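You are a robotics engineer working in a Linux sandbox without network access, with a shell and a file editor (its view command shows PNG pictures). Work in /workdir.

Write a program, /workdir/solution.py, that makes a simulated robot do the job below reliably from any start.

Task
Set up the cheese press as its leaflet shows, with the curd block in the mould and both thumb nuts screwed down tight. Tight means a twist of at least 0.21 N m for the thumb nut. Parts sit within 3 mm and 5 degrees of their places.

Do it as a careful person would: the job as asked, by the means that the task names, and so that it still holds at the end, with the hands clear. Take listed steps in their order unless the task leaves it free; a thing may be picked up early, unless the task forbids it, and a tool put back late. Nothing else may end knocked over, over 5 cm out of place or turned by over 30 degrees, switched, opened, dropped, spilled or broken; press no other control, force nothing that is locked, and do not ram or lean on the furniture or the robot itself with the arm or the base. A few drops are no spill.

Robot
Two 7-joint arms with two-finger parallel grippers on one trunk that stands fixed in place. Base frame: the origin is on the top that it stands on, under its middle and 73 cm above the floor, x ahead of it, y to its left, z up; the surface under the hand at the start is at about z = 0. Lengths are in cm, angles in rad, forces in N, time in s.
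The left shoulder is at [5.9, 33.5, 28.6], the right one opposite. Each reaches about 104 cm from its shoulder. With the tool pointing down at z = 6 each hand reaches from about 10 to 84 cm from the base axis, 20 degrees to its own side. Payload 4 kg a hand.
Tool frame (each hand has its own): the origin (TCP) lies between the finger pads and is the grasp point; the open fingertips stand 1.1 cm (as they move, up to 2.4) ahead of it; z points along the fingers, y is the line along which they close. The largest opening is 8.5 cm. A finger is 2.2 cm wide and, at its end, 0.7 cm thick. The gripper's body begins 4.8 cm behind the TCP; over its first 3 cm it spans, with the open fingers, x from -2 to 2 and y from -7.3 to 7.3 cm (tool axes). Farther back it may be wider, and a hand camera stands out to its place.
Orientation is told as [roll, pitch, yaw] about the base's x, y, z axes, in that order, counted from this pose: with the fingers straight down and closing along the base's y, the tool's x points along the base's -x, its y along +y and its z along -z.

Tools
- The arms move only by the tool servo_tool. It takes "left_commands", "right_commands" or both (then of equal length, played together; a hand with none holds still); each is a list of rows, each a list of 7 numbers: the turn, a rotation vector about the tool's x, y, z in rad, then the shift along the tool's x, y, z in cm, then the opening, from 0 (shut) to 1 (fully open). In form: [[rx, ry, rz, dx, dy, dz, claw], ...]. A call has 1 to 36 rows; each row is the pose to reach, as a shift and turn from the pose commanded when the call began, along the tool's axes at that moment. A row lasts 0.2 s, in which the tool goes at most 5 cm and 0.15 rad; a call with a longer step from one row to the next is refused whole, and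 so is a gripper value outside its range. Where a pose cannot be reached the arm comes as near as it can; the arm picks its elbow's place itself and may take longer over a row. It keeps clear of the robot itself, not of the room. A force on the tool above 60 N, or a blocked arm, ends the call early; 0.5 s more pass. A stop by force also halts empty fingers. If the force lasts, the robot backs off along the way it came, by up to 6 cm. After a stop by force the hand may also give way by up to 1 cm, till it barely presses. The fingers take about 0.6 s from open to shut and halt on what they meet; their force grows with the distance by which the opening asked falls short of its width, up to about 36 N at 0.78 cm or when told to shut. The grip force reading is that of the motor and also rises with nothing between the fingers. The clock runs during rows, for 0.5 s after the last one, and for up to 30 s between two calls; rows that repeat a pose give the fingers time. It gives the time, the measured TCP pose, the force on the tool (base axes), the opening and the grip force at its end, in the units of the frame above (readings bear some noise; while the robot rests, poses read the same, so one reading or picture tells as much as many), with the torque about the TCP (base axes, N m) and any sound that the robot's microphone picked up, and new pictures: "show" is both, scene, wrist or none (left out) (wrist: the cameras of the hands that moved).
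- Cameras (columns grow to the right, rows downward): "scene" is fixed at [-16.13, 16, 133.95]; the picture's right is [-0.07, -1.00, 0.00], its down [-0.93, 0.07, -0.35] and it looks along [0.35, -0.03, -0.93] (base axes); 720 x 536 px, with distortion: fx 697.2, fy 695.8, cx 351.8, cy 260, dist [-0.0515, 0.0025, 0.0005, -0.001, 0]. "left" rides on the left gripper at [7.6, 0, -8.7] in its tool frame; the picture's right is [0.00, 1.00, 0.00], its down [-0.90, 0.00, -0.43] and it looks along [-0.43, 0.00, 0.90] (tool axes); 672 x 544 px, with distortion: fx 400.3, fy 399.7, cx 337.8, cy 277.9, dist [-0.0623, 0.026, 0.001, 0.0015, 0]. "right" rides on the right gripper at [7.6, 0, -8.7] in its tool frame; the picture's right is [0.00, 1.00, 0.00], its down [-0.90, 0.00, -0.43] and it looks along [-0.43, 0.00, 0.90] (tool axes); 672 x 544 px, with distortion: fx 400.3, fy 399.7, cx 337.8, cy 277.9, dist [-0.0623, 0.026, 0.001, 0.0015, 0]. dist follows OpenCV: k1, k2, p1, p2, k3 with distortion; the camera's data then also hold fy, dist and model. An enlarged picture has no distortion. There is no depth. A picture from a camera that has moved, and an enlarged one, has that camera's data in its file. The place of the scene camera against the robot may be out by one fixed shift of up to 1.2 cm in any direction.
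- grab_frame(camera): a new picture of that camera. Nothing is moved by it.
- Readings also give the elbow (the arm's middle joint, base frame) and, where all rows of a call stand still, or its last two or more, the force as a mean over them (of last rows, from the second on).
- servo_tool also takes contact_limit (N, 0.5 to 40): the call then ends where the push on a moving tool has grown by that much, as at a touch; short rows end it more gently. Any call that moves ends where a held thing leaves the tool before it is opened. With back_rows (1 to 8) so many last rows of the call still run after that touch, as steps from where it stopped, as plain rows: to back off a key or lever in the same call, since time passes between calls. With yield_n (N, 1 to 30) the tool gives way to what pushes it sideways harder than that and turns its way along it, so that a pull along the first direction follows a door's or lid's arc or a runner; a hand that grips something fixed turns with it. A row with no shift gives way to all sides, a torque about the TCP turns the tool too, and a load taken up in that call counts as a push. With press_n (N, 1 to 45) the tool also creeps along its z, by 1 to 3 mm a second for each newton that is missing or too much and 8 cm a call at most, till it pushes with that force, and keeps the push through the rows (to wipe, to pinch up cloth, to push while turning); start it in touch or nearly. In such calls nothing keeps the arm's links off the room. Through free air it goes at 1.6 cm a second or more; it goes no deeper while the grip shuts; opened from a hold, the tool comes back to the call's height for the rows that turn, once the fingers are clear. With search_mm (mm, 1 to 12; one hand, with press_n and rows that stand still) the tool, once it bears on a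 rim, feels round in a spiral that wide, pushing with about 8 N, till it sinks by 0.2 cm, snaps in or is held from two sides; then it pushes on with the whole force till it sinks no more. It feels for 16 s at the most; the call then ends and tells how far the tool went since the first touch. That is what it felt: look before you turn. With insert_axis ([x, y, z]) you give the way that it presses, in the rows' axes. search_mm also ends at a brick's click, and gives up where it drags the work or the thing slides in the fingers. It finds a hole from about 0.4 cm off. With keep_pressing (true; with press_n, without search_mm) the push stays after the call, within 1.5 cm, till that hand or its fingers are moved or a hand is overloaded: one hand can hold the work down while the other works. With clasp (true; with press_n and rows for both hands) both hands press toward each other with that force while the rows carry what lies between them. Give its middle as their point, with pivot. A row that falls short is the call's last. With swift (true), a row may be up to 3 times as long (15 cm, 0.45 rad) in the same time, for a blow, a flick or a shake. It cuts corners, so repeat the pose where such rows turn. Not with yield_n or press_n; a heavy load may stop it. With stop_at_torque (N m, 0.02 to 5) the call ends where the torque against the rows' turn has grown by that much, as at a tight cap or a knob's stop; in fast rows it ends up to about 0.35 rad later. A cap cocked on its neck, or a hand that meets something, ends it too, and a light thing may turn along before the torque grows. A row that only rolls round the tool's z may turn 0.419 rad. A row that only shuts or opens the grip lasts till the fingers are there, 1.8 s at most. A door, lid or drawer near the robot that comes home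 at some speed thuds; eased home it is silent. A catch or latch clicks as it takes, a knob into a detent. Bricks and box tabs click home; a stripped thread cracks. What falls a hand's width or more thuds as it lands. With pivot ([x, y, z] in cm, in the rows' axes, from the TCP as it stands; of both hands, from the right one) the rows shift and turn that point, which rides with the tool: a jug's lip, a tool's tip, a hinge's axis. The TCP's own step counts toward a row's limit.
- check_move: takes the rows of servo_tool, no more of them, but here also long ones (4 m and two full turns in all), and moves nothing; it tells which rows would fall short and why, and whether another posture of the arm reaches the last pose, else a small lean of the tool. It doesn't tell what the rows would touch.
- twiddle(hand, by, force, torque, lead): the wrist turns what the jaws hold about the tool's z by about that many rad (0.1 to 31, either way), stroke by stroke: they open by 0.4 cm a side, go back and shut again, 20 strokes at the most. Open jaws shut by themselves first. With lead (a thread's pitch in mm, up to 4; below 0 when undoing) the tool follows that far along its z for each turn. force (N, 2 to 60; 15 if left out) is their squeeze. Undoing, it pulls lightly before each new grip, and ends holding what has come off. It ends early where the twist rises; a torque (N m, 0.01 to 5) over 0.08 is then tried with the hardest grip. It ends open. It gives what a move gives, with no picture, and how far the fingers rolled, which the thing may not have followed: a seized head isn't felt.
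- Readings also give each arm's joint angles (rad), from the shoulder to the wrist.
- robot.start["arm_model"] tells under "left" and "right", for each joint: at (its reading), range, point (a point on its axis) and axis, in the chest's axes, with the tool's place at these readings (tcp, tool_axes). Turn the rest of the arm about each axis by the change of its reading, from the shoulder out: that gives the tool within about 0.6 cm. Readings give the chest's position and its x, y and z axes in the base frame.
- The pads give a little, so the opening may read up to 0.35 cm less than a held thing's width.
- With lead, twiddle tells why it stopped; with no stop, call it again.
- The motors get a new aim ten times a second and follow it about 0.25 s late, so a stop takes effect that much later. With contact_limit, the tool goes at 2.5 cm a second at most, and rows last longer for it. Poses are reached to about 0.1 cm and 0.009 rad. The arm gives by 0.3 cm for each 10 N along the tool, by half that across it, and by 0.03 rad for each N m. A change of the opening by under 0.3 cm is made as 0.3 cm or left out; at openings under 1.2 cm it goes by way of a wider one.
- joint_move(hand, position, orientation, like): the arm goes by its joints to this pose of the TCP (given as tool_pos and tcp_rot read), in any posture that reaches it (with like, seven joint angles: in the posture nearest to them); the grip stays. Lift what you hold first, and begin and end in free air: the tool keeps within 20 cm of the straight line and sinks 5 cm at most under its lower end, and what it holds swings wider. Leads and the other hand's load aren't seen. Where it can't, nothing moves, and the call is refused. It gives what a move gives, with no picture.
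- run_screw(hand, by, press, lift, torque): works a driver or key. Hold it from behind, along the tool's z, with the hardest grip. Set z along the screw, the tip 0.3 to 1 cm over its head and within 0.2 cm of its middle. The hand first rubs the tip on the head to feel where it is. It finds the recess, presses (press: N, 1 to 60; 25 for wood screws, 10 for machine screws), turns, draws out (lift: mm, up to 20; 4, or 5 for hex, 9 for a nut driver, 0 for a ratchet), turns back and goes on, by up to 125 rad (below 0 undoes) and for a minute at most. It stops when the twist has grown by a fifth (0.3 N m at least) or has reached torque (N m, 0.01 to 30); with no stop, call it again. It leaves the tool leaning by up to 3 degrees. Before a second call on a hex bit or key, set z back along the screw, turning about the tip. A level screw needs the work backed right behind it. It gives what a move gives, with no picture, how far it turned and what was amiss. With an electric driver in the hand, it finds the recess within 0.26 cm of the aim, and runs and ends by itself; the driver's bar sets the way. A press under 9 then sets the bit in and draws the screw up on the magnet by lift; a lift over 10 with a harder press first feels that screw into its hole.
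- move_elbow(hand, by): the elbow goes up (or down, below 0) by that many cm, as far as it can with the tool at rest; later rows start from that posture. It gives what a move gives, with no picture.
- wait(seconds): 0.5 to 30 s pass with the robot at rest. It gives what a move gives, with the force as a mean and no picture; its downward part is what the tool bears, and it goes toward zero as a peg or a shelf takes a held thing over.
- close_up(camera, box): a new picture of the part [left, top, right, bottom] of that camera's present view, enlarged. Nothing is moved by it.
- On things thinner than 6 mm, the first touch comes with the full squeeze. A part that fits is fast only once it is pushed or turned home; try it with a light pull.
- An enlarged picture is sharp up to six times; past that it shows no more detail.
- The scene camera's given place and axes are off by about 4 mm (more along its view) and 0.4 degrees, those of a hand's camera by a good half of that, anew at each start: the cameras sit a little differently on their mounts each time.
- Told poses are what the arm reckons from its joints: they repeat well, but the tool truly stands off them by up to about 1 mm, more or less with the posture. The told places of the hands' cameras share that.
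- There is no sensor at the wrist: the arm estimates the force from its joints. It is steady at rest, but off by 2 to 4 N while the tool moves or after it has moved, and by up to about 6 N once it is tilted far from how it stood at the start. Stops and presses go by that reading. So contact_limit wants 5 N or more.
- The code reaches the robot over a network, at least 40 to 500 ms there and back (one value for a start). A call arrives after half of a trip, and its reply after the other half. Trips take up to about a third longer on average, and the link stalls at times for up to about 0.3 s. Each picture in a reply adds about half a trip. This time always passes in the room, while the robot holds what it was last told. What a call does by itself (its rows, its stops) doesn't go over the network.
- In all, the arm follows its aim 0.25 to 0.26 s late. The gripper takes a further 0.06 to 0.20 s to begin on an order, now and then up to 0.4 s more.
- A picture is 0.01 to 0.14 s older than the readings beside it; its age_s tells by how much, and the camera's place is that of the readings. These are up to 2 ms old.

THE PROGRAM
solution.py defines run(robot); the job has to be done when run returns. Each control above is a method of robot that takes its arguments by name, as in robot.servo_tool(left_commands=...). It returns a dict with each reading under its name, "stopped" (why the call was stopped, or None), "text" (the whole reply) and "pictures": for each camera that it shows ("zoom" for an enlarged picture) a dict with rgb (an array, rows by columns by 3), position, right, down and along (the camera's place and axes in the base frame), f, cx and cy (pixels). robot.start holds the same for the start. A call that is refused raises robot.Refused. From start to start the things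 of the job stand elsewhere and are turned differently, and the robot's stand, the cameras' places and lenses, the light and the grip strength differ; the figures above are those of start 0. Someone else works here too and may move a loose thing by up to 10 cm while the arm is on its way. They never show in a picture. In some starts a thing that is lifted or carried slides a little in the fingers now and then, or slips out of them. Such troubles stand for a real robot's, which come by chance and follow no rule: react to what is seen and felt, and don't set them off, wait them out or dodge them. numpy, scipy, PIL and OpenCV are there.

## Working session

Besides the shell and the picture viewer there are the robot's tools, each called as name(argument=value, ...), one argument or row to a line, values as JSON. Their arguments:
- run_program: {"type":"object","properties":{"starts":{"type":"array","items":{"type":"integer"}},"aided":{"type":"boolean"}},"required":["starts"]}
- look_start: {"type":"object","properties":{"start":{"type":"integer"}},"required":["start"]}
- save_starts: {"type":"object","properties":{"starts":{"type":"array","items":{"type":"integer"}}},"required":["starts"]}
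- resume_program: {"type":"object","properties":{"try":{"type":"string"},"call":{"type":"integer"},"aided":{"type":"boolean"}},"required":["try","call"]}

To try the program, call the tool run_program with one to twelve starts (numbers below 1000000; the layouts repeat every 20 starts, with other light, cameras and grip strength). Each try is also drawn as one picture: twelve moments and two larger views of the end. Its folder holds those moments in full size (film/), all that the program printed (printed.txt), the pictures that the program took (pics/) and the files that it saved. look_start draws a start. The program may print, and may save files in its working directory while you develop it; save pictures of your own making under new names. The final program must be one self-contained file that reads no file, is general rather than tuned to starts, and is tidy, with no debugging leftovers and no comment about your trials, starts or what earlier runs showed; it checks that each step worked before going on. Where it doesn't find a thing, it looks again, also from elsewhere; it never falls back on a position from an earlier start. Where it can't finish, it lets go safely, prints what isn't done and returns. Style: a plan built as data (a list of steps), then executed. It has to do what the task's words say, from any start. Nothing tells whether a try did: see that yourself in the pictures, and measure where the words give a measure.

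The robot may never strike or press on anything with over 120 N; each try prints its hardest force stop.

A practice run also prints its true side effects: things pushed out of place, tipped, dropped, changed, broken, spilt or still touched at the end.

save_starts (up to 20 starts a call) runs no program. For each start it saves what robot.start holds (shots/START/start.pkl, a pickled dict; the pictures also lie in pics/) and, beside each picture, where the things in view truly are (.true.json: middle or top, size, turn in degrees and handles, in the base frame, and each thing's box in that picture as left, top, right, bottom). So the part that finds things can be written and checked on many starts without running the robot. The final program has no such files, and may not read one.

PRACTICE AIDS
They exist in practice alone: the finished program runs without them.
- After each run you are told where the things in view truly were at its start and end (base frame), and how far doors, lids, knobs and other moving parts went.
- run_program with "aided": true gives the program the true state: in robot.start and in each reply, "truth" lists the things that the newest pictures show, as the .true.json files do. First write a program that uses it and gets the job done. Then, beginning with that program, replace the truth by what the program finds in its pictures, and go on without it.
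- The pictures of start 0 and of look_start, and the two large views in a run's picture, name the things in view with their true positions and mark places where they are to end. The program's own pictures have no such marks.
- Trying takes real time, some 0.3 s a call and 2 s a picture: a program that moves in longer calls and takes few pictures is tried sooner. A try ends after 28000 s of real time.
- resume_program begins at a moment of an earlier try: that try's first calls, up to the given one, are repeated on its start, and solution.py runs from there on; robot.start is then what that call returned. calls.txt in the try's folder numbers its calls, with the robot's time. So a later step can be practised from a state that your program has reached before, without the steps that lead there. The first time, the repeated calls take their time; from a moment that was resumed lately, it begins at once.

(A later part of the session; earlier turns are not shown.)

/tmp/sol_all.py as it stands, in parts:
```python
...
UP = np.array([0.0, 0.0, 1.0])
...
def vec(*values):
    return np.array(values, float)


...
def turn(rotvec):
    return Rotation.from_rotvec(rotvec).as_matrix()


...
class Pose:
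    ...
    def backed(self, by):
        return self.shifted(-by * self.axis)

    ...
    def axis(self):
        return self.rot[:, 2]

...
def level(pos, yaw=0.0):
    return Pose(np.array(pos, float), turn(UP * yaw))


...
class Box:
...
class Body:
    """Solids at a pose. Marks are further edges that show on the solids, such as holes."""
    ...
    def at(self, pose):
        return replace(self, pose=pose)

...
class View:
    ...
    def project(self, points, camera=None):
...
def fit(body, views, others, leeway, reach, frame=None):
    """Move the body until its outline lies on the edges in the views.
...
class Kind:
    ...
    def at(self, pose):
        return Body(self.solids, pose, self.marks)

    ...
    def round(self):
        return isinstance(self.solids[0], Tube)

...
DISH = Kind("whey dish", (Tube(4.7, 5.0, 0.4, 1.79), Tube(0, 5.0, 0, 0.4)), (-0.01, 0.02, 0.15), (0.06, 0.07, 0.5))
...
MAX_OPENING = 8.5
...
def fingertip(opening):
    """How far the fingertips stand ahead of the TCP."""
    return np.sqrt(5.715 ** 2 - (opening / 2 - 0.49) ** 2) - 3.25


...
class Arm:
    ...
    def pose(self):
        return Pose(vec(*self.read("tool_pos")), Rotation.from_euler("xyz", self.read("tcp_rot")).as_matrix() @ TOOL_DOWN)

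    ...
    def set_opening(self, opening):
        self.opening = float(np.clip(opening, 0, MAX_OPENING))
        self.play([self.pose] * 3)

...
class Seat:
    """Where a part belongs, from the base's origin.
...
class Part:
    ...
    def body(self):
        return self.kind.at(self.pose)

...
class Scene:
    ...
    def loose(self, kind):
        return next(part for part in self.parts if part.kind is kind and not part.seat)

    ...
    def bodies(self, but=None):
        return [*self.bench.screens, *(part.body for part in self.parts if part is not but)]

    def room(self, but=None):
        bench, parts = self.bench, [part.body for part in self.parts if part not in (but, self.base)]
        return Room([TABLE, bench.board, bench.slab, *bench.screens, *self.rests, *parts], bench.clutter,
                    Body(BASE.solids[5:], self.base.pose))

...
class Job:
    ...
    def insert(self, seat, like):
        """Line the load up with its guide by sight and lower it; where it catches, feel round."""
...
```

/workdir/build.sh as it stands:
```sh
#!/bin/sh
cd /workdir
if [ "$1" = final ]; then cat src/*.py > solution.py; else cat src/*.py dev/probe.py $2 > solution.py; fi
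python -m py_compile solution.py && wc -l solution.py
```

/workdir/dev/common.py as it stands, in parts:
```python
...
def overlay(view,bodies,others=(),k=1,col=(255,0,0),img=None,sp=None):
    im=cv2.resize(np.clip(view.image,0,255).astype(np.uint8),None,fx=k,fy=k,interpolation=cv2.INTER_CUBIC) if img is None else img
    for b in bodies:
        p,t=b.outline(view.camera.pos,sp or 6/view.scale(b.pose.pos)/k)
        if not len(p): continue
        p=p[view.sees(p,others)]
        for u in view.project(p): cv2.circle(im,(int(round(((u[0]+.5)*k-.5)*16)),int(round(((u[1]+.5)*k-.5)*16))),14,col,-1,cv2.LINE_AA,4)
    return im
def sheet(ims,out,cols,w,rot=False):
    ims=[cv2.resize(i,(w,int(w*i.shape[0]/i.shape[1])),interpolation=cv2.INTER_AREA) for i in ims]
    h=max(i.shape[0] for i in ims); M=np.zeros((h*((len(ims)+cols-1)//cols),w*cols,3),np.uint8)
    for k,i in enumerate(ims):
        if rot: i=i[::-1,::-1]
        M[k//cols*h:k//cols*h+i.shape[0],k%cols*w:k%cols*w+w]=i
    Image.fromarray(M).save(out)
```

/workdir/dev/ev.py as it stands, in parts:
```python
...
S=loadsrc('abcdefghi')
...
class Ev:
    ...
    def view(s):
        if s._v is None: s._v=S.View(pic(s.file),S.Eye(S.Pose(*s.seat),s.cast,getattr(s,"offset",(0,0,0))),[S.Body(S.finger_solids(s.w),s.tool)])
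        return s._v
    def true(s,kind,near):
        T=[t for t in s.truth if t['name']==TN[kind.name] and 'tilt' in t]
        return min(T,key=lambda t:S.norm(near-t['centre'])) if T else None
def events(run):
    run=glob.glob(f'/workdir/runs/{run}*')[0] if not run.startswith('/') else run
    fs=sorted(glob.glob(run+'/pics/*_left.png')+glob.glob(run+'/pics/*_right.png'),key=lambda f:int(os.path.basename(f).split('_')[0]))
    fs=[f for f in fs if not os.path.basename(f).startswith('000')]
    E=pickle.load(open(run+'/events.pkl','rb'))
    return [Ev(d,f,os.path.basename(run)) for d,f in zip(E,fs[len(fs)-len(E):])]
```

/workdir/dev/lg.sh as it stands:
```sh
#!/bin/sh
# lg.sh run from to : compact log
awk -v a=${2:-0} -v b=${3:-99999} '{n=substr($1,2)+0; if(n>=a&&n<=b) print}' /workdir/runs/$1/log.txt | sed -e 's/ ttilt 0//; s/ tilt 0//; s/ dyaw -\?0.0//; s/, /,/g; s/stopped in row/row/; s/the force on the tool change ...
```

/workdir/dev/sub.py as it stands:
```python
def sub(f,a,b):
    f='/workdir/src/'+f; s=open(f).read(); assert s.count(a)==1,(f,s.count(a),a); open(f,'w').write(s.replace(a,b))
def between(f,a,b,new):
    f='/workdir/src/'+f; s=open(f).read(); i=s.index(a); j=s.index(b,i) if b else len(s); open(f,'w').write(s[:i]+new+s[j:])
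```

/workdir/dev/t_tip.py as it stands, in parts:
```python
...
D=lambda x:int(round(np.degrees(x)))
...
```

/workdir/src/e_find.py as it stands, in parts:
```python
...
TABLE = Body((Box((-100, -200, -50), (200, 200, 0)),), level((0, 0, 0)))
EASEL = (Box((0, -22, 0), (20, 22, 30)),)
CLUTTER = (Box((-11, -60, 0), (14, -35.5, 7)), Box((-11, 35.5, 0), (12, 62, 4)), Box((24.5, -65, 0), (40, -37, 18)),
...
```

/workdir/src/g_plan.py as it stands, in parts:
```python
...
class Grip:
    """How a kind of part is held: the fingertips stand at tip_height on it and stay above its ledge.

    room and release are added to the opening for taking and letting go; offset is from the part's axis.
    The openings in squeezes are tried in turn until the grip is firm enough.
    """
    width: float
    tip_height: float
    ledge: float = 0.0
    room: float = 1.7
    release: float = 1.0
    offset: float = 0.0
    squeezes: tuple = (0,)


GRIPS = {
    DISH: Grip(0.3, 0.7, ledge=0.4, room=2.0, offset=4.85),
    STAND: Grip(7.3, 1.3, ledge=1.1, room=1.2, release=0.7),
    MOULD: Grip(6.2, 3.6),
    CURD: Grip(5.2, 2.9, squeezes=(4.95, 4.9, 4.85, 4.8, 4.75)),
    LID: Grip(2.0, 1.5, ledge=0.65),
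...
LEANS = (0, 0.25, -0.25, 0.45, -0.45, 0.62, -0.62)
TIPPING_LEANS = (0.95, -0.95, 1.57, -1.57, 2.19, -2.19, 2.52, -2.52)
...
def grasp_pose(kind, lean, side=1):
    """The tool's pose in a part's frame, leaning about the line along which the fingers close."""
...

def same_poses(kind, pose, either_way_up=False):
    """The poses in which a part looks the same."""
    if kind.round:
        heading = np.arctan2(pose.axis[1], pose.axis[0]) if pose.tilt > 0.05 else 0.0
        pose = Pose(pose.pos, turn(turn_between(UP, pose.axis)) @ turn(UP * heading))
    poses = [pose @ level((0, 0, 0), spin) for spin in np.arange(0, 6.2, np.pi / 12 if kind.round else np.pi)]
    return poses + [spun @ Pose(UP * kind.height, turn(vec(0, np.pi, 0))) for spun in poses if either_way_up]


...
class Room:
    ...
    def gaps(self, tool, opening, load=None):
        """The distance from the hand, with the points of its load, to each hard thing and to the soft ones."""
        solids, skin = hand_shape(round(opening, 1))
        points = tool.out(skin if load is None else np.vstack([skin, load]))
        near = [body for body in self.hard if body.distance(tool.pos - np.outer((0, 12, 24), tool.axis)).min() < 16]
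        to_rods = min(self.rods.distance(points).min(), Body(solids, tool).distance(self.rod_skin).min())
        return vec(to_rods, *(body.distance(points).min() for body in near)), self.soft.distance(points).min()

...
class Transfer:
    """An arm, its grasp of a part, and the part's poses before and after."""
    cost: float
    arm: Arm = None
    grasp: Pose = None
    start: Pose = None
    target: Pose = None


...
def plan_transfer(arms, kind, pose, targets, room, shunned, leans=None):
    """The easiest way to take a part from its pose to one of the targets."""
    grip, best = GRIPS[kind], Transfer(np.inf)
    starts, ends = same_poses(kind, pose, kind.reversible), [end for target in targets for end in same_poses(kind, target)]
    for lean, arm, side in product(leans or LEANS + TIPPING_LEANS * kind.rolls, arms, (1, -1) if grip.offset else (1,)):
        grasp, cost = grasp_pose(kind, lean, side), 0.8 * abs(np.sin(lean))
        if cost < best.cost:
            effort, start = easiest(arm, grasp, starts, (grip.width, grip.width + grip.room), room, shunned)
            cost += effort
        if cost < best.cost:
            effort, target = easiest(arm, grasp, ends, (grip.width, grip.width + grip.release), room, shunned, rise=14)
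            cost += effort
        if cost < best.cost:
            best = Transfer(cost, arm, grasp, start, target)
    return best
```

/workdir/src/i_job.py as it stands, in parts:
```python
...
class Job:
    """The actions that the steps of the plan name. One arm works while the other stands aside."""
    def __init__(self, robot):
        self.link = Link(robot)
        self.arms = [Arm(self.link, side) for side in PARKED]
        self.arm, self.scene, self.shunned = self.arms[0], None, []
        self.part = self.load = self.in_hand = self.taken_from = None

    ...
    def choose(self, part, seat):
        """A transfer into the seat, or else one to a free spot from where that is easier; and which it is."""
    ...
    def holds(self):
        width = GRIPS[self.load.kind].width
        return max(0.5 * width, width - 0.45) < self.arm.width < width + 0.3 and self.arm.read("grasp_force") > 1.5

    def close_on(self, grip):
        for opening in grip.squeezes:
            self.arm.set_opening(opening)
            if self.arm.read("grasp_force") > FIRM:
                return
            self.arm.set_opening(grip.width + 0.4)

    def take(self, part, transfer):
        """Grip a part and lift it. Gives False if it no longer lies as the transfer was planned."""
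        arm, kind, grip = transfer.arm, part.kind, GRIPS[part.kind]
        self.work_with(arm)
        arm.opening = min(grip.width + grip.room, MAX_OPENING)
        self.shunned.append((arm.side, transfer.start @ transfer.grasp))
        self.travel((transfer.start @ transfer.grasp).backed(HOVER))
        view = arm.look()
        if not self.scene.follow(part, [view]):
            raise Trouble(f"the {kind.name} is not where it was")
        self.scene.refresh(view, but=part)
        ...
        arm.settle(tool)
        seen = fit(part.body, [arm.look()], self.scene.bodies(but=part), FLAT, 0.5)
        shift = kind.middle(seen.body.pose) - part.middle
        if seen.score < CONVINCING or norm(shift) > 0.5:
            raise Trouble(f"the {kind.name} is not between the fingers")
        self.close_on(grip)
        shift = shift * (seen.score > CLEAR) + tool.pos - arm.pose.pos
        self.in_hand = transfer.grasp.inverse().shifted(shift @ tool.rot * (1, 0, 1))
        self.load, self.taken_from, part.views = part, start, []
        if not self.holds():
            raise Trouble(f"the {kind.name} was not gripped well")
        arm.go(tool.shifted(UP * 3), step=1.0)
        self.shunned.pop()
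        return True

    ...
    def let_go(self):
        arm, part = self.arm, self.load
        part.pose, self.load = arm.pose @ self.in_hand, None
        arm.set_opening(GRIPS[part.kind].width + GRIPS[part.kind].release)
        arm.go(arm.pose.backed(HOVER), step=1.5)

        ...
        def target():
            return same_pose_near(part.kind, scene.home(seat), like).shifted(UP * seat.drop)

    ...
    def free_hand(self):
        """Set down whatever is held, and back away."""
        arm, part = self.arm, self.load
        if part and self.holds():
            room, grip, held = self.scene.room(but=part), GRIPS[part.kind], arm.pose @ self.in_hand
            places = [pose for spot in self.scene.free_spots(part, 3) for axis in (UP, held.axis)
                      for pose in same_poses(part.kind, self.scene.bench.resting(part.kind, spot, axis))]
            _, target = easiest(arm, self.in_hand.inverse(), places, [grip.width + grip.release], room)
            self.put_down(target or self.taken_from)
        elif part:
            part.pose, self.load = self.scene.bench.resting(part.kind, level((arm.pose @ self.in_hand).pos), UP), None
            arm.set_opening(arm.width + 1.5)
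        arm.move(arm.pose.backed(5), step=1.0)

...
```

View /tmp/a.png

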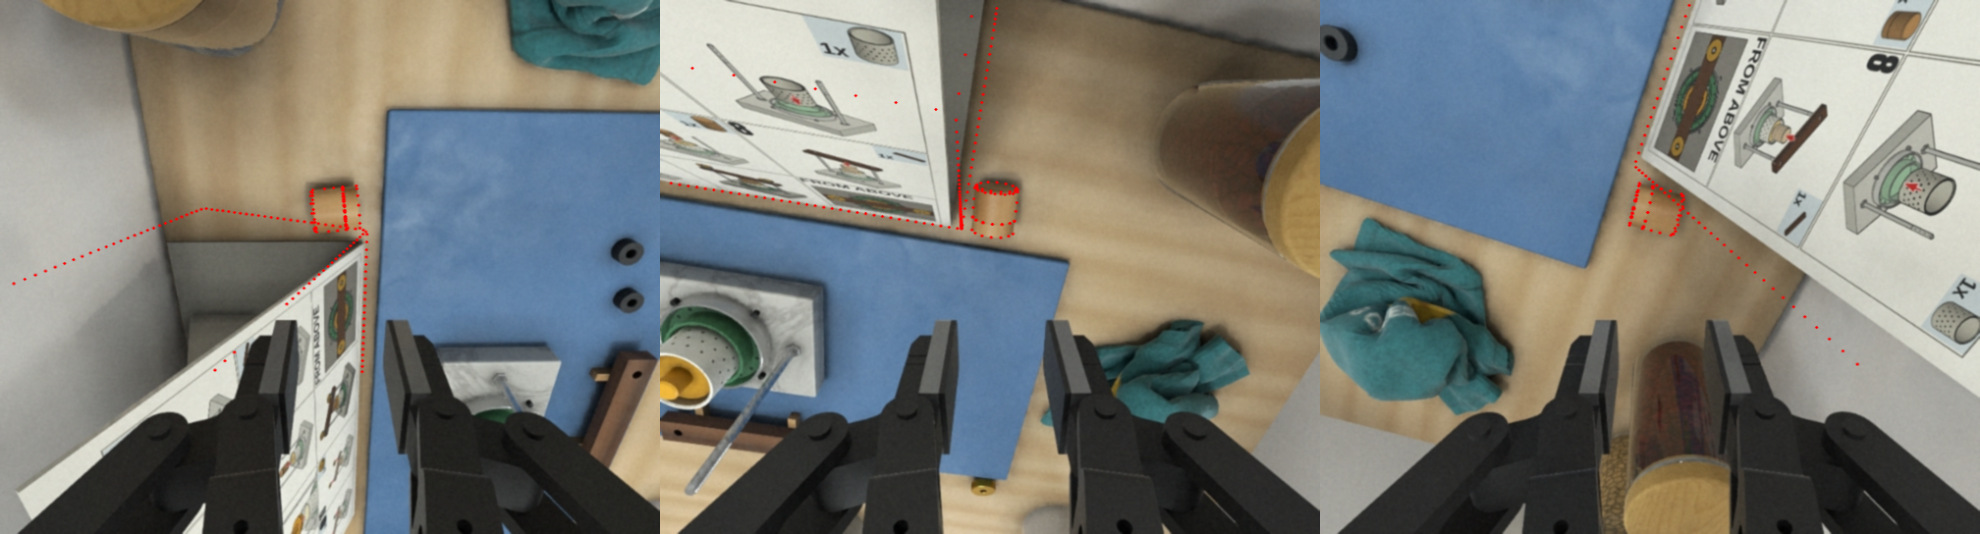

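```bash
cd /workdir && cat > /tmp/v.py <<'E'
import sys; sys.path.insert(0,'/workdir/dev')
from ev import *
E=events('/workdir/runs/026_start5'); ims=[]
for e in E:
    if e.call in (40,55,69):
        p=[q for q in e.scene.parts if q.kind is S.DISH][0]; t=e.true(S.DISH,p.middle); c=np.array(t['centre'])
        b=S.DISH.at(S.level((*c[:2],p.pose.pos[2] if e.call!=55 else 4.0)))
        oth=e.scene.bodies(but=p)
        for reach in (0.15,0.3,0.7):
            s=S.fit(b,[e.view],oth,S.FLAT,reach); print(e.call,reach,(s.body.pose.pos-b.pose.pos).round(2),round(s.score,2))
        im=overlay(e.view,[b],oth,k=2,sp=0.5); u=e.view.project(b.pose.pos[None])[0]*2; x,y=int(max(u[0]-330,0)),int(max(u[1]-330,0)); ims.append(np.ascontiguousarray(im[y:y+600,x:x+660]))
sheet(ims,'/tmp/a.png',3,660)
E
python /tmp/v.py
```

```text
40 0.15 [-0.12  0.17 -0.  ] 0.62
40 0.3 [-0.12  0.17 -0.  ] 0.61
40 0.7 [-0.12  0.17 -0.  ] 0.61
55 0.15 [-0.05  0.1   0.  ] 0.57
55 0.3 [-0.04  0.17  0.  ] 0.63
55 0.7 [-0.04  0.17  0.  ] 0.63
69 0.15 [ 0.05 -0.05 -0.  ] 0.7
69 0.3 [ 0.05 -0.05 -0.  ] 0.7
69 0.7 [ 0.05 -0.05 -0.  ] 0.7
```

View /tmp/a.png

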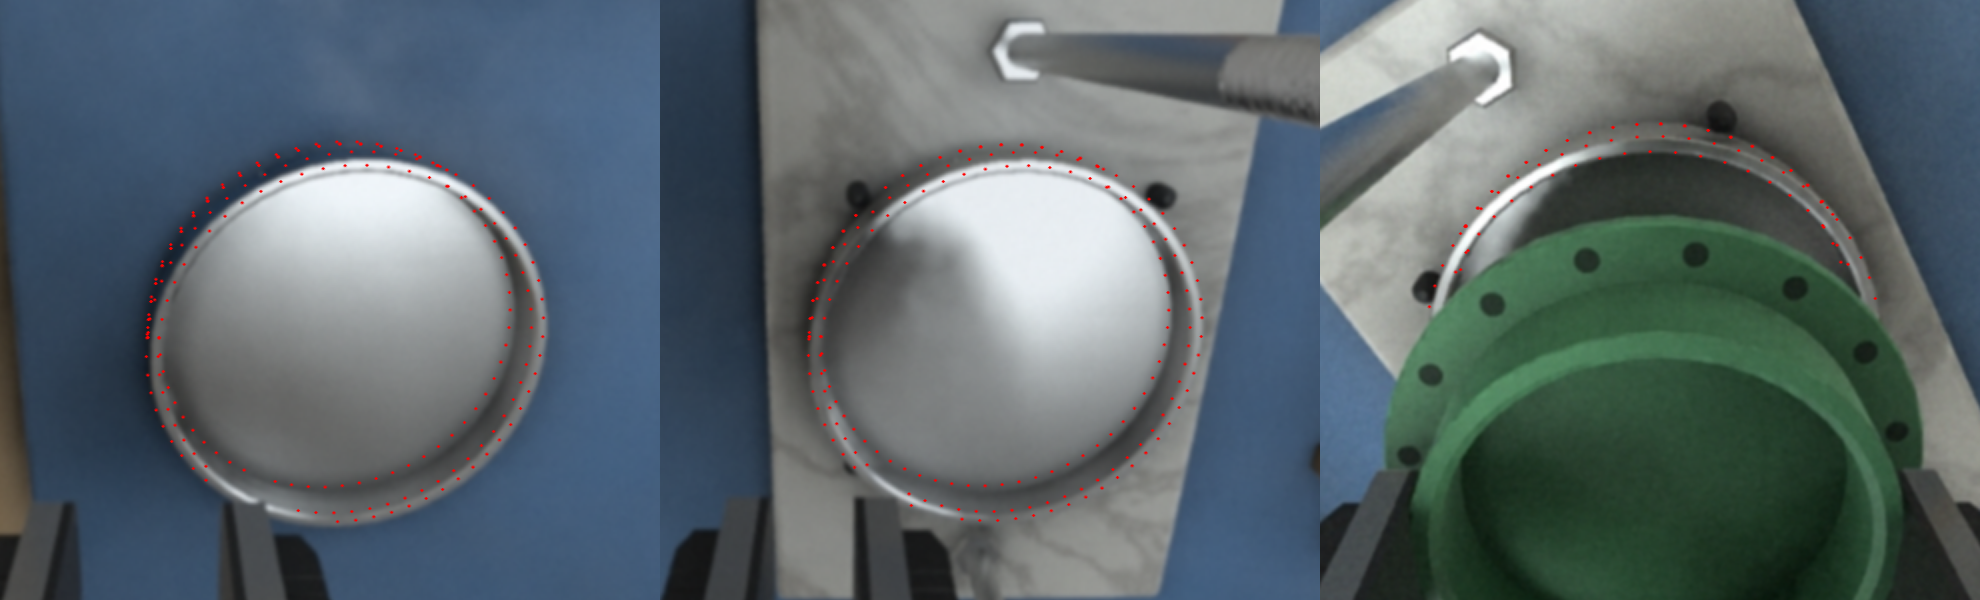

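```bash
cd /workdir && python - <<'E'
import sys; sys.path.insert(0,'/workdir/dev')
from sub import *
sub('g_plan.py','''    The openings in squeezes are tried in turn until the grip is firm enough.
''','''    The jaws close by each of the squeezes in turn until the grip is firm enough.
''')
sub('g_plan.py','squeezes: tuple = (0,)','squeezes: tuple = (MAX_OPENING,)')
sub('g_plan.py','squeezes=(4.95, 4.9, 4.85, 4.8, 4.75)','squeezes=(0.25, 0.3, 0.35, 0.4, 0.45)')
sub('g_plan.py','''def same_poses(kind''','''def grasps(kind, leans):
    """The ways to hold a part, as cost, grip and grasp. One that lies on its side may also be held by its ends."""
    grip = GRIPS[kind]
    for lean, side in product(leans or LEANS + TIPPING_LEANS * kind.rolls, (1, -1) if grip.offset else (1,)):
        yield 0.8 * abs(np.sin(lean)), grip, grasp_pose(kind, lean, side)
    for roll in (np.pi / 2, -np.pi / 2) * (kind.rolls and not leans):
        grasp = Pose(UP * kind.height / 2, turn(vec(roll, 0, 0)))
        yield 1.5, replace(grip, width=kind.height), grasp.backed(fingertip(kind.height) - 0.6 * kind.radius)


def same_poses(kind''')
sub('g_plan.py','''    """An arm, its grasp of a part, and the part's poses before and after."""
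    cost: float
    arm: Arm = None
''','''    """An arm, its grip and grasp of a part, and the part's poses before and after."""
    cost: float
    arm: Arm = None
    grip: Grip = None
''')
sub('g_plan.py','''    grip, best = GRIPS[kind], Transfer(np.inf)
''','''    best = Transfer(np.inf)
''')
sub('g_plan.py','''    for lean, arm, side in product(leans or LEANS + TIPPING_LEANS * kind.rolls, arms, (1, -1) if grip.offset else (1,)):
        grasp, cost = grasp_pose(kind, lean, side), 0.8 * abs(np.sin(lean))
''','''    for (cost, grip, grasp), arm in product(grasps(kind, leans), arms):
''')
sub('g_plan.py','Transfer(cost, arm, grasp, start, target)','Transfer(cost, arm, grip, grasp, start, target)')
sub('i_job.py','self.part = self.load = self.in_hand = self.taken_from = None','self.part = self.load = self.grip = self.in_hand = self.taken_from = None')
sub('i_job.py','width = GRIPS[self.load.kind].width','width = self.grip.width')
sub('i_job.py','''        for opening in grip.squeezes:
            self.arm.set_opening(opening)''','''        for squeeze in grip.squeezes:
            self.arm.set_opening(grip.width - squeeze)''')
sub('i_job.py','arm, kind, grip = transfer.arm, part.kind, GRIPS[part.kind]','arm, kind, grip = transfer.arm, part.kind, transfer.grip')
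sub('i_job.py','self.load, self.taken_from, part.views = part, start, []','self.load, self.grip, self.taken_from, part.views = part, grip, start, []')
sub('i_job.py','arm.set_opening(GRIPS[part.kind].width + GRIPS[part.kind].release)','arm.set_opening(self.grip.width + self.grip.release)')
sub('i_job.py','room, grip, held = self.scene.room(but=part), GRIPS[part.kind], arm.pose @ self.in_hand','room, grip, held = self.scene.room(but=part), self.grip, arm.pose @ self.in_hand')
sub('e_find.py','EASEL = (Box((0, -22, 0), (20, 22, 30)),)','EASEL = (Box((0, -21.5, 0), (20, 21.5, 30)),)')
E
cat > dev/t_why.py <<'E'
import sys; sys.path.insert(0,'/workdir/dev')
from ev import *
import time
st=pickle.load(open('/workdir/shots/5/start.pkl','rb'))
class R: start=st; Refused=Exception
E=events('/workdir/runs/026_start5'); e=[e for e in E if e.call>=130][0]
j=S.Job(R); j.scene=e.scene; j.scene.rests=[S.Body(S.BAR_RESTS,e.scene.loose(S.BAR).pose)]
p=j.scene.loose(S.BLOCK); D=lambda x:int(round(np.degrees(x)))
for n in range(4):
    t0=time.time(); T,direct=j.choose(p,S.Seat(9.5,10.7,S.LID,play=.05)); a,b=T.start@T.grasp,T.target@T.grasp
    print(T.arm.side,T.cost,T.grip.width,a.pos.round(1),a.axis.round(2),a.rot[:,0].round(1),'>',b.pos.round(1),b.axis.round(2),D(T.target.tilt),direct,time.time()-t0, j.scene.room(but=p).gaps(a,T.grip.width+1.7))
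    if direct: break
    p.pose=T.target
E
python dev/t_why.py; python dev/t_tip.py NUT COLLAR
```

```text
right 4.417050765288561 4.0 [ 52.6 -15.9   3. ] [-0.02  0.26 -0.97] [-0.1  1.   0.3] > [35.5 32.8  4. ] [ 0.18  0.18 -0.97] 90 False 13.146567106246948 (array([17.44619712,  0.80502266,  0.7821279 ,  0.86873809]), np.float64(2.66358650818792))
right 2.6200611932941342 3.8 [37.  31.6  4.3] [-0.41  0.41 -0.81] [-0.6  0.6  0.6] > [34.   9.  14.5] [ 0.81  0.   -0.58] 0 True 0.5920810699462891 (array([5.29144891, 2.0711067 , 1.08345786, 6.22080181, 6.42782667]), np.float64(8.840364856598107))
NUT [ 27. -18.] [ 0.5 -0.9  0. ] ['r3.2 36>54 tilt0 HOME'] 0s
NUT [19. 25.] [-0.9 -0.5  0. ] ['r4.2 0>0 tilt90', 'r3.4 36>54 tilt0 HOME'] 15s
NUT [39. 20.] [-0.9 -0.5  0. ] ['l3.8 36>54 tilt0 HOME'] 1s
NUT [36. 31.] [ 0.5 -0.9  0. ] ['r2.7 36>54 tilt0 HOME'] 0s
NUT [18. 27.] [0. 1. 0.] ['l5.5 30>15 tilt90', 'r2.6 36>54 tilt0 HOME'] 10s
NUT [19. 20.] [-0. -0. -1.] ['FAIL'] 9s
COLLAR [24. 27.] [-0. -1.  0.] ['l4.6 36>54 tilt0 HOME'] 1s
COLLAR [28.  3.] [1. 0. 0.] ['r2.4 0>0 tilt90', 'l4.6 36>54 tilt0 HOME'] 37s
COLLAR [ 19. -13.] [-1.  0.  0.] ['r5.5 36>54 tilt0 HOME'] 1s
COLLAR [31. 35.] [1. 0. 0.] ['l5.2 36>54 tilt0 HOME'] 1s
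COLLAR [51. 18.] [-0.5 -0.9  0. ] ['l3.5 0>0 tilt90', 'l4.6 36>54 tilt0 HOME'] 35s
COLLAR [40. 18.] [-0. -0. -1.] ['l3.3 26>26 tilt0 HOME'] 3s
```

```bash
cd /workdir && dev/lg.sh 026_start11 160 190; echo; dev/lg.sh 026_start16 112 135; echo; dev/lg.sh 026_start3 215 245; grep -h REACH runs/026*/log.txt | cut -c1-330
```

```text
[162 t383]   load cross bar at [40.6,14.0,24.4] err [0.04,-0.02,-0.01] dyaw -0.2 0.88/112/0.06 0.88/112/0.42 0.88/112/0.89
[162 t383]   base  [0.16,-0.1,-7.83] 0.88 
[166 t400]   lower left 0.30 F [0.5,0.5,3.0]
[169 t404]   base  [0.12,-0.09,-7.83] 0.81 
[169 t404]   seated False cross bar at [35.6,13.9,15.3] err [0.02,-0.09,-0.41] ttilt 5 0.57(0.34)/166/0.05
[169 t404] TROUBLE in confirm the cross bar is not in its place 
[170 t406]  hand freed
[181 t431]  BASE again base at [35.6,13.9,2.5] err [0.12,-0.1,-7.83] 0.84/833/0.01 +4
[181 t431]  on press True False cross bar at [35.7,13.9,15.7] tilt 5 err [0.08,-0.08,-0.04] ttilt 5 dyaw -0.1 0.45(0.42)/583/0.06 0.87(0.64)/604/0.12 0.87(0.64)/604/0.64 
[181 t431]  found again cross bar at [35.7,13.9,15.7] tilt 5 err [0.08,-0.08,-0.04] ttilt 5 dyaw -0.1
[181 t431] CHOOSE cross bar right cost 1.8 yaw -90>-90 lean 5>0 to [35.6,13.9,14.6] direct
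[187 t455]   follow True cross bar at [35.7,13.9,15.7] tilt 5 err [0.08,-0.08,-0.04] ttilt 5 dyaw -0.1 0.92/169/0.02 0.88(0.56)/771/0.01 +16

[112 t290]   lower left 0.04 F [-0.9,1.2,0.2]
[115 t293]   seated True mould at [40.4,23.7,7.7] err [0.04,-0.1,-0.01] 0.93/143/0.01
[115 t293]   base  [0.07,-0.13,-7.83] dyaw 0.1 0.87 
[115 t293]   seated True curd block at [40.3,23.7,6.9] err [-0.01,-0.11,-0.0] 0.77/66/0.14
[115 t293]  confirm curd block at [40.3,23.7,6.9] err [-0.01,-0.11,-0.0] off [-0.14,-0.01,-0.0]
[115 t293] CHOOSE lid left cost 1.5 yaw 135>135 lean 0>0 to [40.4,23.7,9.0] direct
[118 t299]   follow True lid at [36.5,8.4,2.4] err [-0.01,-0.12,-0.01] 0.76/159/0.04 0.67/466/0.02 +4
[122 t306] TROUBLE in take the lid is not between the fingers 0.66/80/0.09 0.07/212/0.05
[123 t308]  hand freed
[132 t327]  BASE again base at [40.5,23.9,2.5] err [0.03,-0.1,-7.83] dyaw 0.1 0.83/1266/0.04 +4
[132 t327]  on press False False lid at [36.5,8.4,2.4] err [6.09,-2.12,-0.01] 0.15(0.00)/220/0.05 0.30(0.00)/325/0.71 0.27(0.00)/309/0.63 +2

[215 t557]   lower left 0.11 F [-0.6,2.4,0.6]
[217 t561] CHOOSE pressing block right cost 2.0 yaw 135>180 lean 35>54 to [40.8,13.6,10.5] direct
[221 t572]   follow True pressing block at [41.0,-8.0,2.9] tilt 90 err [-0.09,-0.03,0.0] ttilt 90 0.54/181/0.43 0.54/181/0.43 +43
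[221 t572]  take False w 5.49 0.1 0.78/36/0.57 j3 -0.091
[221 t572] CHOOSE pressing block right cost 2.0 yaw -45>180 lean 36>54 to [40.8,13.6,10.5] direct
[225 t586]   follow True pressing block at [41.0,-8.0,2.9] tilt 90 err [-0.09,-0.02,-0.0] ttilt 90 0.72/182/0.39 0.59/373/0.39 +21
[229 t595] TROUBLE in take the pressing block is not between the fingers 0.44/254/0.54
[230 t598]  hand freed
[240 t621]  BASE again base at [40.5,13.8,2.5] err [0.0,-0.16,-7.83] dyaw -0.2 0.80/1277/0.02 +4
[240 t621]  on press False False pressing block at [41.0,-8.0,2.9] tilt 90 err [-0.09,-0.02,-0.0] ttilt 90 0.20(0.01)/471/0.09 0.29(0.01)/435/1.40 0.27(0.01)/470/1.13 +1
[67 t189]   REACH ['right hand out of reach, approached as far as the arm can: row 6 (row 6: joint 4 at its end (1 is at the shoulder); short by 3.0 cm and 0.0 rad)'] [1.335, 1.206, -0.672, 0.031, 0.663, 1.904, -0.047]
```

```bash
cd /workdir && ./build.sh
```

```text
1634 solution.py
```

run_program(
  starts=[5,15,2,4,6,7],
  aided=true,
)

```text
start 5: the program ran to its end; ended at 1443 s after 434 calls; force stops 0; side effects: none; picture: runs/028_start5/film.png
truly, at the start (base frame, cm): whey dish middle [39.5, 29.0, 1.9], turned -90.0 degrees; draining stand middle [21.9, 31.0, 2.2], turned -90.0 degrees; cheese mould middle [40.5, -6.5, 3.8], turned -90.0 degrees; curd block middle [36.2, -17.6, 3.0], turned 123.0 degrees; mould lid middle [31.5, -6.5, 2.4], turned -90.0 degrees; pressing block middle [52.6, -15.6, 1.9], turned 95.0 degrees; cross bar middle [20.5, 9.0, 3.0], turned -90.0 degrees; spacer collar middle [22.6, -6.1, 1.6], turned 162.0 degrees; spacer collar middle [24.5, -11.5, 1.6], turned -90.0 degrees; thumb nut middle [11.8, -11.3, 0.8], turned 7.0 degrees; thumb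 nut middle [14.2, -21.1, 0.9], turned -6.0 degrees; cheese press leaflet middle [59.5, 9.0, 13.3], turned -90.0 degrees; lid middle [61.5, -33.0, 16.7], turned -90.0 degrees; cheese press base middle [35.5, 9.0, 10.3], turned -90.0 degrees; lid middle [61.5, 51.0, 16.7], turned -90.0 degrees; blue work board middle [32.0, 9.0, 1.1], turned -90.0 degrees
truly, at the end (base frame, cm): whey dish middle [35.7, 9.0, 4.9], turned -90.0 degrees; draining stand middle [35.6, 8.9, 5.5], turned -120.0 degrees; cheese mould middle [35.7, 9.0, 7.6], turned -90.0 degrees; mould lid middle [35.8, 8.9, 10.2], turned -63.0 degrees; pressing block middle [35.8, 8.9, 12.4], turned 118.0 degrees; cross bar middle [35.5, 9.0, 15.2], turned -90.0 degrees; spacer collar middle [35.4, 1.8, 16.7], turned 167.0 degrees; thumb nut middle [35.5, 16.2, 17.9], turned -171.0 degrees; thumb nut middle [35.5, 1.8, 18.0], turned -88.0 degrees; teal t-shirt middle [33.8, -36.0, 3.2], its own corners (two of the hem, then the upper outer ends) [[25.9, -36.5, 0.1], [33.1, -35.7, 0.1], [38.7, -45.9, 0.1], [28.3, -28.4, 0.1]], the middle of its top edge [42.2, -38.3, 0.5], 20% lying open; red napkin middle [31.5, 59.8, 1.7], its own corners [[29.4, 70.2, 0.1], [22.1, 58.6, 0.5], [30.6, 45.4, 2.6], [41.7, 65.4, 0.1]], 35% lying open; lid middle [61.5, -33.0, 16.7], turned -90.0 degrees; lid middle [61.5, 51.0, 16.7], turned -90.0 degrees; lid middle [61.5, 66.0, 16.7], turned -90.0 degrees; glass storage jar middle [61.5, -33.0, 8.2], turned -90.0 degrees; glass storage jar middle [61.5, 51.0, 8.2], turned -90.0 degrees
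lid onto the curd: the lid is not between the fingers
The cheese press is set up and both thumb nuts are tight.

start 15: the program ran to its end; ended at 1168 s after 345 calls; force stops 0; side effects: none; picture: runs/028_start15/film.png
truly, at the start (base frame, cm): whey dish middle [44.5, 34.0, 1.9], turned -90.0 degrees; draining stand middle [30.3, 37.9, 2.2], turned -50.0 degrees; cheese mould middle [48.2, -6.2, 3.8], turned -104.0 degrees; curd block middle [55.1, -15.8, 2.6], turned 13.0 degrees; mould lid middle [36.5, -1.5, 2.4], turned -90.0 degrees; pressing block middle [47.1, -16.1, 3.0], turned 137.0 degrees; cross bar middle [25.5, 14.0, 3.0], turned -90.0 degrees; spacer collar middle [26.6, -1.0, 1.6], turned -15.0 degrees; spacer collar middle [13.8, -6.1, 0.6], turned -20.0 degrees; thumb nut middle [24.2, -6.0, 1.8], turned -90.0 degrees; thumb nut middle [19.0, -17.3, 0.8], turned 64.0 degrees; cheese press leaflet middle [64.6, 15.5, 13.3], turned -90.0 degrees; cheese press base middle [40.5, 14.0, 10.3], turned -90.0 degrees; blue work board middle [37.0, 14.0, 1.1], turned -90.0 degrees; teal t-shirt middle [38.8, -31.0, 3.2], its own corners (two of the hem, then the upper outer ends) [[30.9, -31.5, 0.1], [38.1, -30.7, 0.1], [43.7, -40.9, 0.1], [33.3, -23.4, 0.1]], the middle of its top edge [47.2, -33.3, 0.5], 20% lying open; lid middle [66.5, 56.0, 16.7], turned -90.0 degrees
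truly, at the end (base frame, cm): whey dish middle [40.6, 14.0, 4.8], turned -89.0 degrees; draining stand middle [40.6, 14.0, 5.5], turned -122.0 degrees; cheese mould middle [40.6, 14.1, 7.6], turned -103.0 degrees; curd block middle [40.5, 14.1, 6.8], turned 174.0 degrees; mould lid middle [40.6, 14.1, 10.2], turned -59.0 degrees; pressing block middle [40.6, 14.0, 12.4], turned 105.0 degrees; cross bar middle [40.5, 14.1, 15.2], turned -90.0 degrees; spacer collar middle [40.4, 6.8, 16.7], turned -9.0 degrees; spacer collar middle [40.4, 21.3, 16.6], turned 42.0 degrees; thumb nut middle [40.5, 6.8, 18.0], turned -59.0 degrees; thumb nut middle [40.5, 21.2, 17.9], turned 130.0 degrees; teal t-shirt middle [38.8, -31.0, 3.2], its own corners (two of the hem, then the upper outer ends) [[30.9, -31.5, 0.1], [38.1, -30.7, 0.1], [43.7, -40.9, 0.1], [33.3, -23.4, 0.1]], the middle of its top edge [47.2, -33.3, 0.5], 20% lying open; red napkin middle [36.5, 64.8, 1.7], its own corners [[34.4, 75.2, 0.1], [27.1, 63.6, 0.5], [35.6, 50.4, 2.6], [46.7, 70.4, 0.1]], 35% lying open; lid middle [66.5, -43.0, 16.7], turned -90.0 degrees; lid middle [66.5, -28.0, 16.7], turned -90.0 degrees
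The cheese press is set up and both thumb nuts are tight.

start 2: the program ran to its end; ended at 1484 s after 431 calls; force stops 0; side effects: none; picture: runs/028_start2/film.png
truly, at the start (base frame, cm): whey dish middle [45.6, 36.3, 1.9], turned 5.0 degrees; draining stand middle [25.4, 32.4, 2.2], turned 150.0 degrees; cheese mould middle [49.6, -0.6, 3.8], turned -164.0 degrees; curd block middle [44.0, -15.9, 3.0], turned 88.0 degrees; mould lid middle [36.5, -1.5, 2.4], turned -90.0 degrees; pressing block middle [32.8, -11.9, 3.0], turned 116.0 degrees; cross bar middle [25.5, 14.0, 3.0], turned -90.0 degrees; spacer collar middle [12.3, 1.6, 0.6], turned -116.0 degrees; spacer collar middle [30.7, -6.9, 1.6], turned 178.0 degrees; thumb nut middle [24.2, -6.0, 1.8], turned -90.0 degrees; thumb nut middle [15.1, -12.6, 0.8], turned 159.0 degrees; lid middle [66.5, -28.0, 16.7], turned -90.0 degrees; teal t-shirt middle [38.8, -31.0, 3.2], its own corners (two of the hem, then the upper outer ends) [[30.9, -31.5, 0.1], [38.1, -30.7, 0.1], [43.7, -40.9, 0.1], [33.3, -23.4, 0.1]], the middle of its top edge [47.2, -33.3, 0.5], 20% lying open; cheese press leaflet middle [64.5, 14.0, 13.3], turned -90.0 degrees; cheese press base middle [40.5, 14.0, 10.3], turned -90.0 degrees; glass storage jar middle [66.5, -28.0, 8.2], turned -90.0 degrees
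truly, at the end (base frame, cm): whey dish middle [44.7, 12.2, 4.8], turned -79.0 degrees; draining stand middle [44.5, 12.2, 5.5], turned 84.0 degrees; cheese mould middle [44.5, 12.2, 7.6], turned 162.0 degrees; mould lid middle [44.5, 12.2, 10.2], turned -56.0 degrees; pressing block middle [44.6, 12.3, 12.4], turned 26.0 degrees; cross bar middle [44.5, 12.3, 15.2], turned -120.0 degrees; spacer collar middle [48.2, 18.5, 16.6], turned 37.0 degrees; spacer collar middle [40.9, 6.1, 16.7], turned -128.0 degrees; thumb nut middle [40.9, 6.0, 18.0], turned -60.0 degrees; thumb nut middle [48.1, 18.5, 17.9], turned -38.0 degrees; teal t-shirt middle [38.8, -31.0, 3.2], its own corners (two of the hem, then the upper outer ends) [[30.9, -31.5, 0.1], [38.1, -30.7, 0.1], [43.7, -40.9, 0.1], [33.3, -23.4, 0.1]], the middle of its top edge [47.2, -33.3, 0.5], 20% lying open; red napkin middle [36.5, 64.8, 1.7], its own corners [[34.4, 75.2, 0.1], [27.1, 63.6, 0.5], [35.6, 50.4, 2.6], [46.7, 70.4, 0.1]], 35% lying open; lid middle [66.5, 56.0, 16.7], turned -90.0 degrees; lid middle [66.5, 71.0, 16.7], turned -90.0 degrees
whey dish between the pins of the base: the left hand was stopped: stopped in row 8 (left hand): the held thing left the tool; the commanded pose is now the measured one
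draining stand into the dish: the right hand fell short by 2.8 cm
The cheese press is set up and both thumb nuts are tight.

start 4: the program ran to its end; ended at 1494 s after 453 calls; force stops 0; side effects: none; picture: runs/028_start4/film.png
truly, at the start (base frame, cm): whey dish middle [39.5, 29.0, 1.9], turned -90.0 degrees; draining stand middle [23.1, 34.8, 2.2], turned 168.0 degrees; cheese mould middle [42.3, -9.5, 3.8], turned -147.0 degrees; curd block middle [39.1, -18.2, 3.0], turned -166.0 degrees; mould lid middle [31.5, -6.5, 2.4], turned -90.0 degrees; pressing block middle [29.6, -14.3, 3.0], turned 104.0 degrees; cross bar middle [20.5, 9.0, 3.0], turned -90.0 degrees; spacer collar middle [25.1, -8.8, 1.6], turned 171.0 degrees; spacer collar middle [19.1, -10.7, 1.6], turned -57.0 degrees; thumb nut middle [12.5, -11.7, 0.8], turned 102.0 degrees; thumb nut middle [14.7, -17.2, 1.0], turned 22.0 degrees; lid middle [61.5, -33.0, 16.7], turned -90.0 degrees; cheese press leaflet middle [59.5, 9.0, 13.3], turned -90.0 degrees; lid middle [61.5, 51.0, 16.7], turned -90.0 degrees; glass storage jar middle [61.5, -33.0, 8.2], turned -90.0 degrees; cheese press base middle [35.5, 9.0, 10.3], turned -90.0 degrees
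truly, at the end (base frame, cm): whey dish middle [36.3, 9.4, 4.8], turned -80.0 degrees; draining stand middle [36.3, 9.3, 5.5], turned 137.0 degrees; cheese mould middle [36.2, 9.3, 7.6], turned -133.0 degrees; mould lid middle [36.2, 9.3, 10.2], turned -30.0 degrees; pressing block middle [36.2, 9.3, 12.4], turned 148.0 degrees; cross bar middle [36.0, 9.4, 15.2], turned -95.0 degrees; spacer collar middle [36.6, 16.6, 16.6], turned -157.0 degrees; spacer collar middle [35.4, 2.3, 16.7], turned -52.0 degrees; thumb nut middle [36.6, 16.6, 17.9], turned -137.0 degrees; thumb nut middle [35.5, 2.2, 18.0], turned -30.0 degrees; teal t-shirt middle [33.8, -36.0, 3.2], its own corners (two of the hem, then the upper outer ends) [[25.9, -36.5, 0.1], [33.1, -35.7, 0.1], [38.7, -45.9, 0.1], [28.3, -28.4, 0.1]], the middle of its top edge [42.2, -38.3, 0.5], 20% lying open; red napkin middle [31.5, 59.8, 1.7], its own corners [[29.4, 70.2, 0.1], [22.1, 58.6, 0.5], [30.6, 45.4, 2.6], [41.7, 65.4, 0.1]], 35% lying open; lid middle [61.5, -33.0, 16.7], turned -90.0 degrees; lid middle [61.5, 51.0, 16.7], turned -90.0 degrees; lid middle [61.5, 66.0, 16.7], turned -90.0 degrees; glass storage jar middle [61.5, -33.0, 8.2], turned -90.0 degrees
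draining stand into the dish: the base is not where it was
cross bar over the rods: the cross bar is not in its place
The cheese press is set up and both thumb nuts are tight.

start 6: the program ran to its end; ended at 1092 s after 436 calls; force stops 0; side effects: none; picture: runs/028_start6/film.png
truly, at the start (base frame, cm): whey dish middle [46.7, 41.9, 1.9], turned 1.0 degrees; draining stand middle [29.8, 53.3, 2.2], turned 29.0 degrees; cheese mould middle [44.4, 6.3, 3.8], turned -170.0 degrees; curd block middle [51.2, -4.7, 3.0], turned 17.0 degrees; mould lid middle [36.5, 8.5, 2.4], turned -90.0 degrees; pressing block middle [40.4, -1.5, 3.0], turned 134.0 degrees; cross bar middle [25.5, 24.0, 3.0], turned -90.0 degrees; spacer collar middle [23.8, 10.4, 1.6], turned 25.0 degrees; spacer collar middle [29.5, 3.5, 1.6], turned -90.0 degrees; thumb nut middle [24.2, 4.0, 1.8], turned -90.0 degrees; thumb nut middle [16.7, 2.1, 0.8], turned -138.0 degrees; lid middle [66.5, 66.0, 16.7], turned -90.0 degrees; teal t-shirt middle [38.8, -21.1, 3.2], its own corners (two of the hem, then the upper outer ends) [[30.9, -21.5, 0.1], [38.1, -20.7, 0.1], [43.7, -30.9, 0.1], [33.3, -13.4, 0.1]], the middle of its top edge [47.2, -23.3, 0.5], 20% lying open; cheese press base middle [40.5, 24.0, 10.3], turned -90.0 degrees; lid middle [66.5, -18.0, 16.7], turned -90.0 degrees; cheese press leaflet middle [64.5, 24.0, 13.3], turned -90.0 degrees
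truly, at the end (base frame, cm): whey dish middle [40.7, 23.9, 4.9], turned -29.0 degrees; draining stand middle [40.8, 23.9, 5.6], turned -78.0 degrees; cheese mould middle [40.6, 23.9, 7.7], turned -169.0 degrees; mould lid middle [40.7, 23.9, 10.3], turned -90.0 degrees; pressing block middle [40.7, 23.9, 12.5], turned 128.0 degrees; cross bar middle [40.4, 24.0, 15.3], turned -90.0 degrees; spacer collar middle [23.8, 10.4, 1.6], turned 25.0 degrees; spacer collar middle [29.5, 3.5, 1.6], turned -90.0 degrees; thumb nut middle [24.2, 4.0, 1.8], turned -90.0 degrees; thumb nut middle [16.7, 2.1, 0.8], turned -138.0 degrees; teal t-shirt middle [38.8, -21.1, 3.2], its own corners (two of the hem, then the upper outer ends) [[30.9, -21.5, 0.1], [38.1, -20.7, 0.1], [43.7, -30.9, 0.1], [33.3, -13.4, 0.1]], the middle of its top edge [47.2, -23.3, 0.5], 20% lying open; red napkin middle [36.5, 74.8, 1.7], its own corners [[34.4, 85.2, 0.1], [27.2, 73.5, 0.5], [35.6, 60.4, 2.6], [46.7, 80.4, 0.1]], 35% lying open; lid middle [66.5, 66.0, 16.7], turned -90.0 degrees
whey dish between the pins of the base: the whey dish is not between the fingers
cross bar over the rods: the cross bar is not in its place
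cross bar over the rods: no hand can take the cross bar where it lies
cross bar over the rods: no hand can take the cross bar where it lies
cross bar over the rods: the cross bar is not in its place
cross bar over the rods: the cross bar is not in its place
cross bar over the rods: the cross bar is not in its place
cross bar over the rods: no hand can take the cross bar where it lies
cross bar over the rods: the cross bar is not in its place
Stopped, as 8 tries failed. Not done: cross bar over the rods; collar onto a rod; collar onto a rod; thumb nut onto a rod; thumb nut onto a rod; run a thumb nut down; run a thumb nut down; tighten both thumb nuts; take the hands clear.

start 7: the program ran to its end; ended at 1630 s after 494 calls; force stops 0; side effects: none; picture: runs/028_start7/film.png
truly, at the start (base frame, cm): whey dish middle [47.7, 29.6, 1.9], turned -10.0 degrees; draining stand middle [28.5, 33.0, 2.2], turned -108.0 degrees; cheese mould middle [45.5, -6.5, 3.8], turned -90.0 degrees; curd block middle [34.6, -19.6, 3.0], turned -12.0 degrees; mould lid middle [36.5, -6.5, 2.4], turned -90.0 degrees; pressing block middle [56.8, -20.4, 1.9], turned 78.0 degrees; cross bar middle [25.5, 9.0, 3.0], turned -90.0 degrees; spacer collar middle [31.3, -5.5, 1.6], turned -94.0 degrees; spacer collar middle [29.5, -11.5, 1.6], turned -90.0 degrees; thumb nut middle [24.2, -11.0, 1.8], turned -90.0 degrees; thumb nut middle [17.4, -17.9, 0.8], turned -117.0 degrees; lid middle [66.5, -33.0, 16.7], turned -90.0 degrees; cheese press base middle [40.5, 9.0, 10.3], turned -90.0 degrees; blue work board middle [37.0, 9.0, 1.1], turned -90.0 degrees; cheese press leaflet middle [64.5, 9.0, 13.3], turned -90.0 degrees; teal t-shirt middle [38.8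, -36.0, 3.2], its own corners (two of the hem, then the upper outer ends) [[30.9, -36.5, 0.1], [38.1, -35.7, 0.1], [43.7, -45.9, 0.1], [33.3, -28.4, 0.1]], the middle of its top edge [47.2, -38.3, 0.5], 20% lying open
truly, at the end (base frame, cm): whey dish middle [41.2, 9.3, 4.8], turned -34.0 degrees; draining stand middle [41.3, 9.3, 5.5], turned -139.0 degrees; cheese mould middle [41.2, 9.4, 7.6], turned -76.0 degrees; mould lid middle [41.3, 9.4, 10.2], turned -59.0 degrees; pressing block middle [41.3, 9.4, 12.4], turned 152.0 degrees; cross bar middle [41.0, 9.3, 15.2], turned -94.0 degrees; spacer collar middle [40.5, 2.2, 16.7], turned -113.0 degrees; spacer collar middle [41.5, 16.5, 16.6], turned 83.0 degrees; thumb nut middle [40.5, 2.1, 18.0], turned -60.0 degrees; thumb nut middle [41.6, 16.5, 17.9], turned 2.0 degrees; teal t-shirt middle [38.8, -36.0, 3.2], its own corners (two of the hem, then the upper outer ends) [[30.9, -36.5, 0.1], [38.1, -35.7, 0.1], [43.7, -45.9, 0.1], [33.3, -28.4, 0.1]], the middle of its top edge [47.2, -38.3, 0.5], 20% lying open; red napkin middle [36.5, 59.8, 1.7], its own corners [[34.4, 70.2, 0.1], [27.1, 58.6, 0.5], [35.6, 45.4, 2.6], [46.7, 65.4, 0.1]], 35% lying open; lid middle [66.5, -33.0, 16.7], turned -90.0 degrees; lid middle [66.5, 51.0, 16.7], turned -90.0 degrees; lid middle [66.5, 66.0, 16.7], turned -90.0 degrees
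whey dish between the pins of the base: the whey dish is not between the fingers
draining stand into the dish: the base is not where it was
pressing block over the lid's knob: the right hand was stopped: stopped in row 4 (right hand): the held thing left the tool; the commanded pose is now the measured one
pressing block over the lid's knob: the pressing block is not in its place
The cheese press is set up and both thumb nuts are tight.
```

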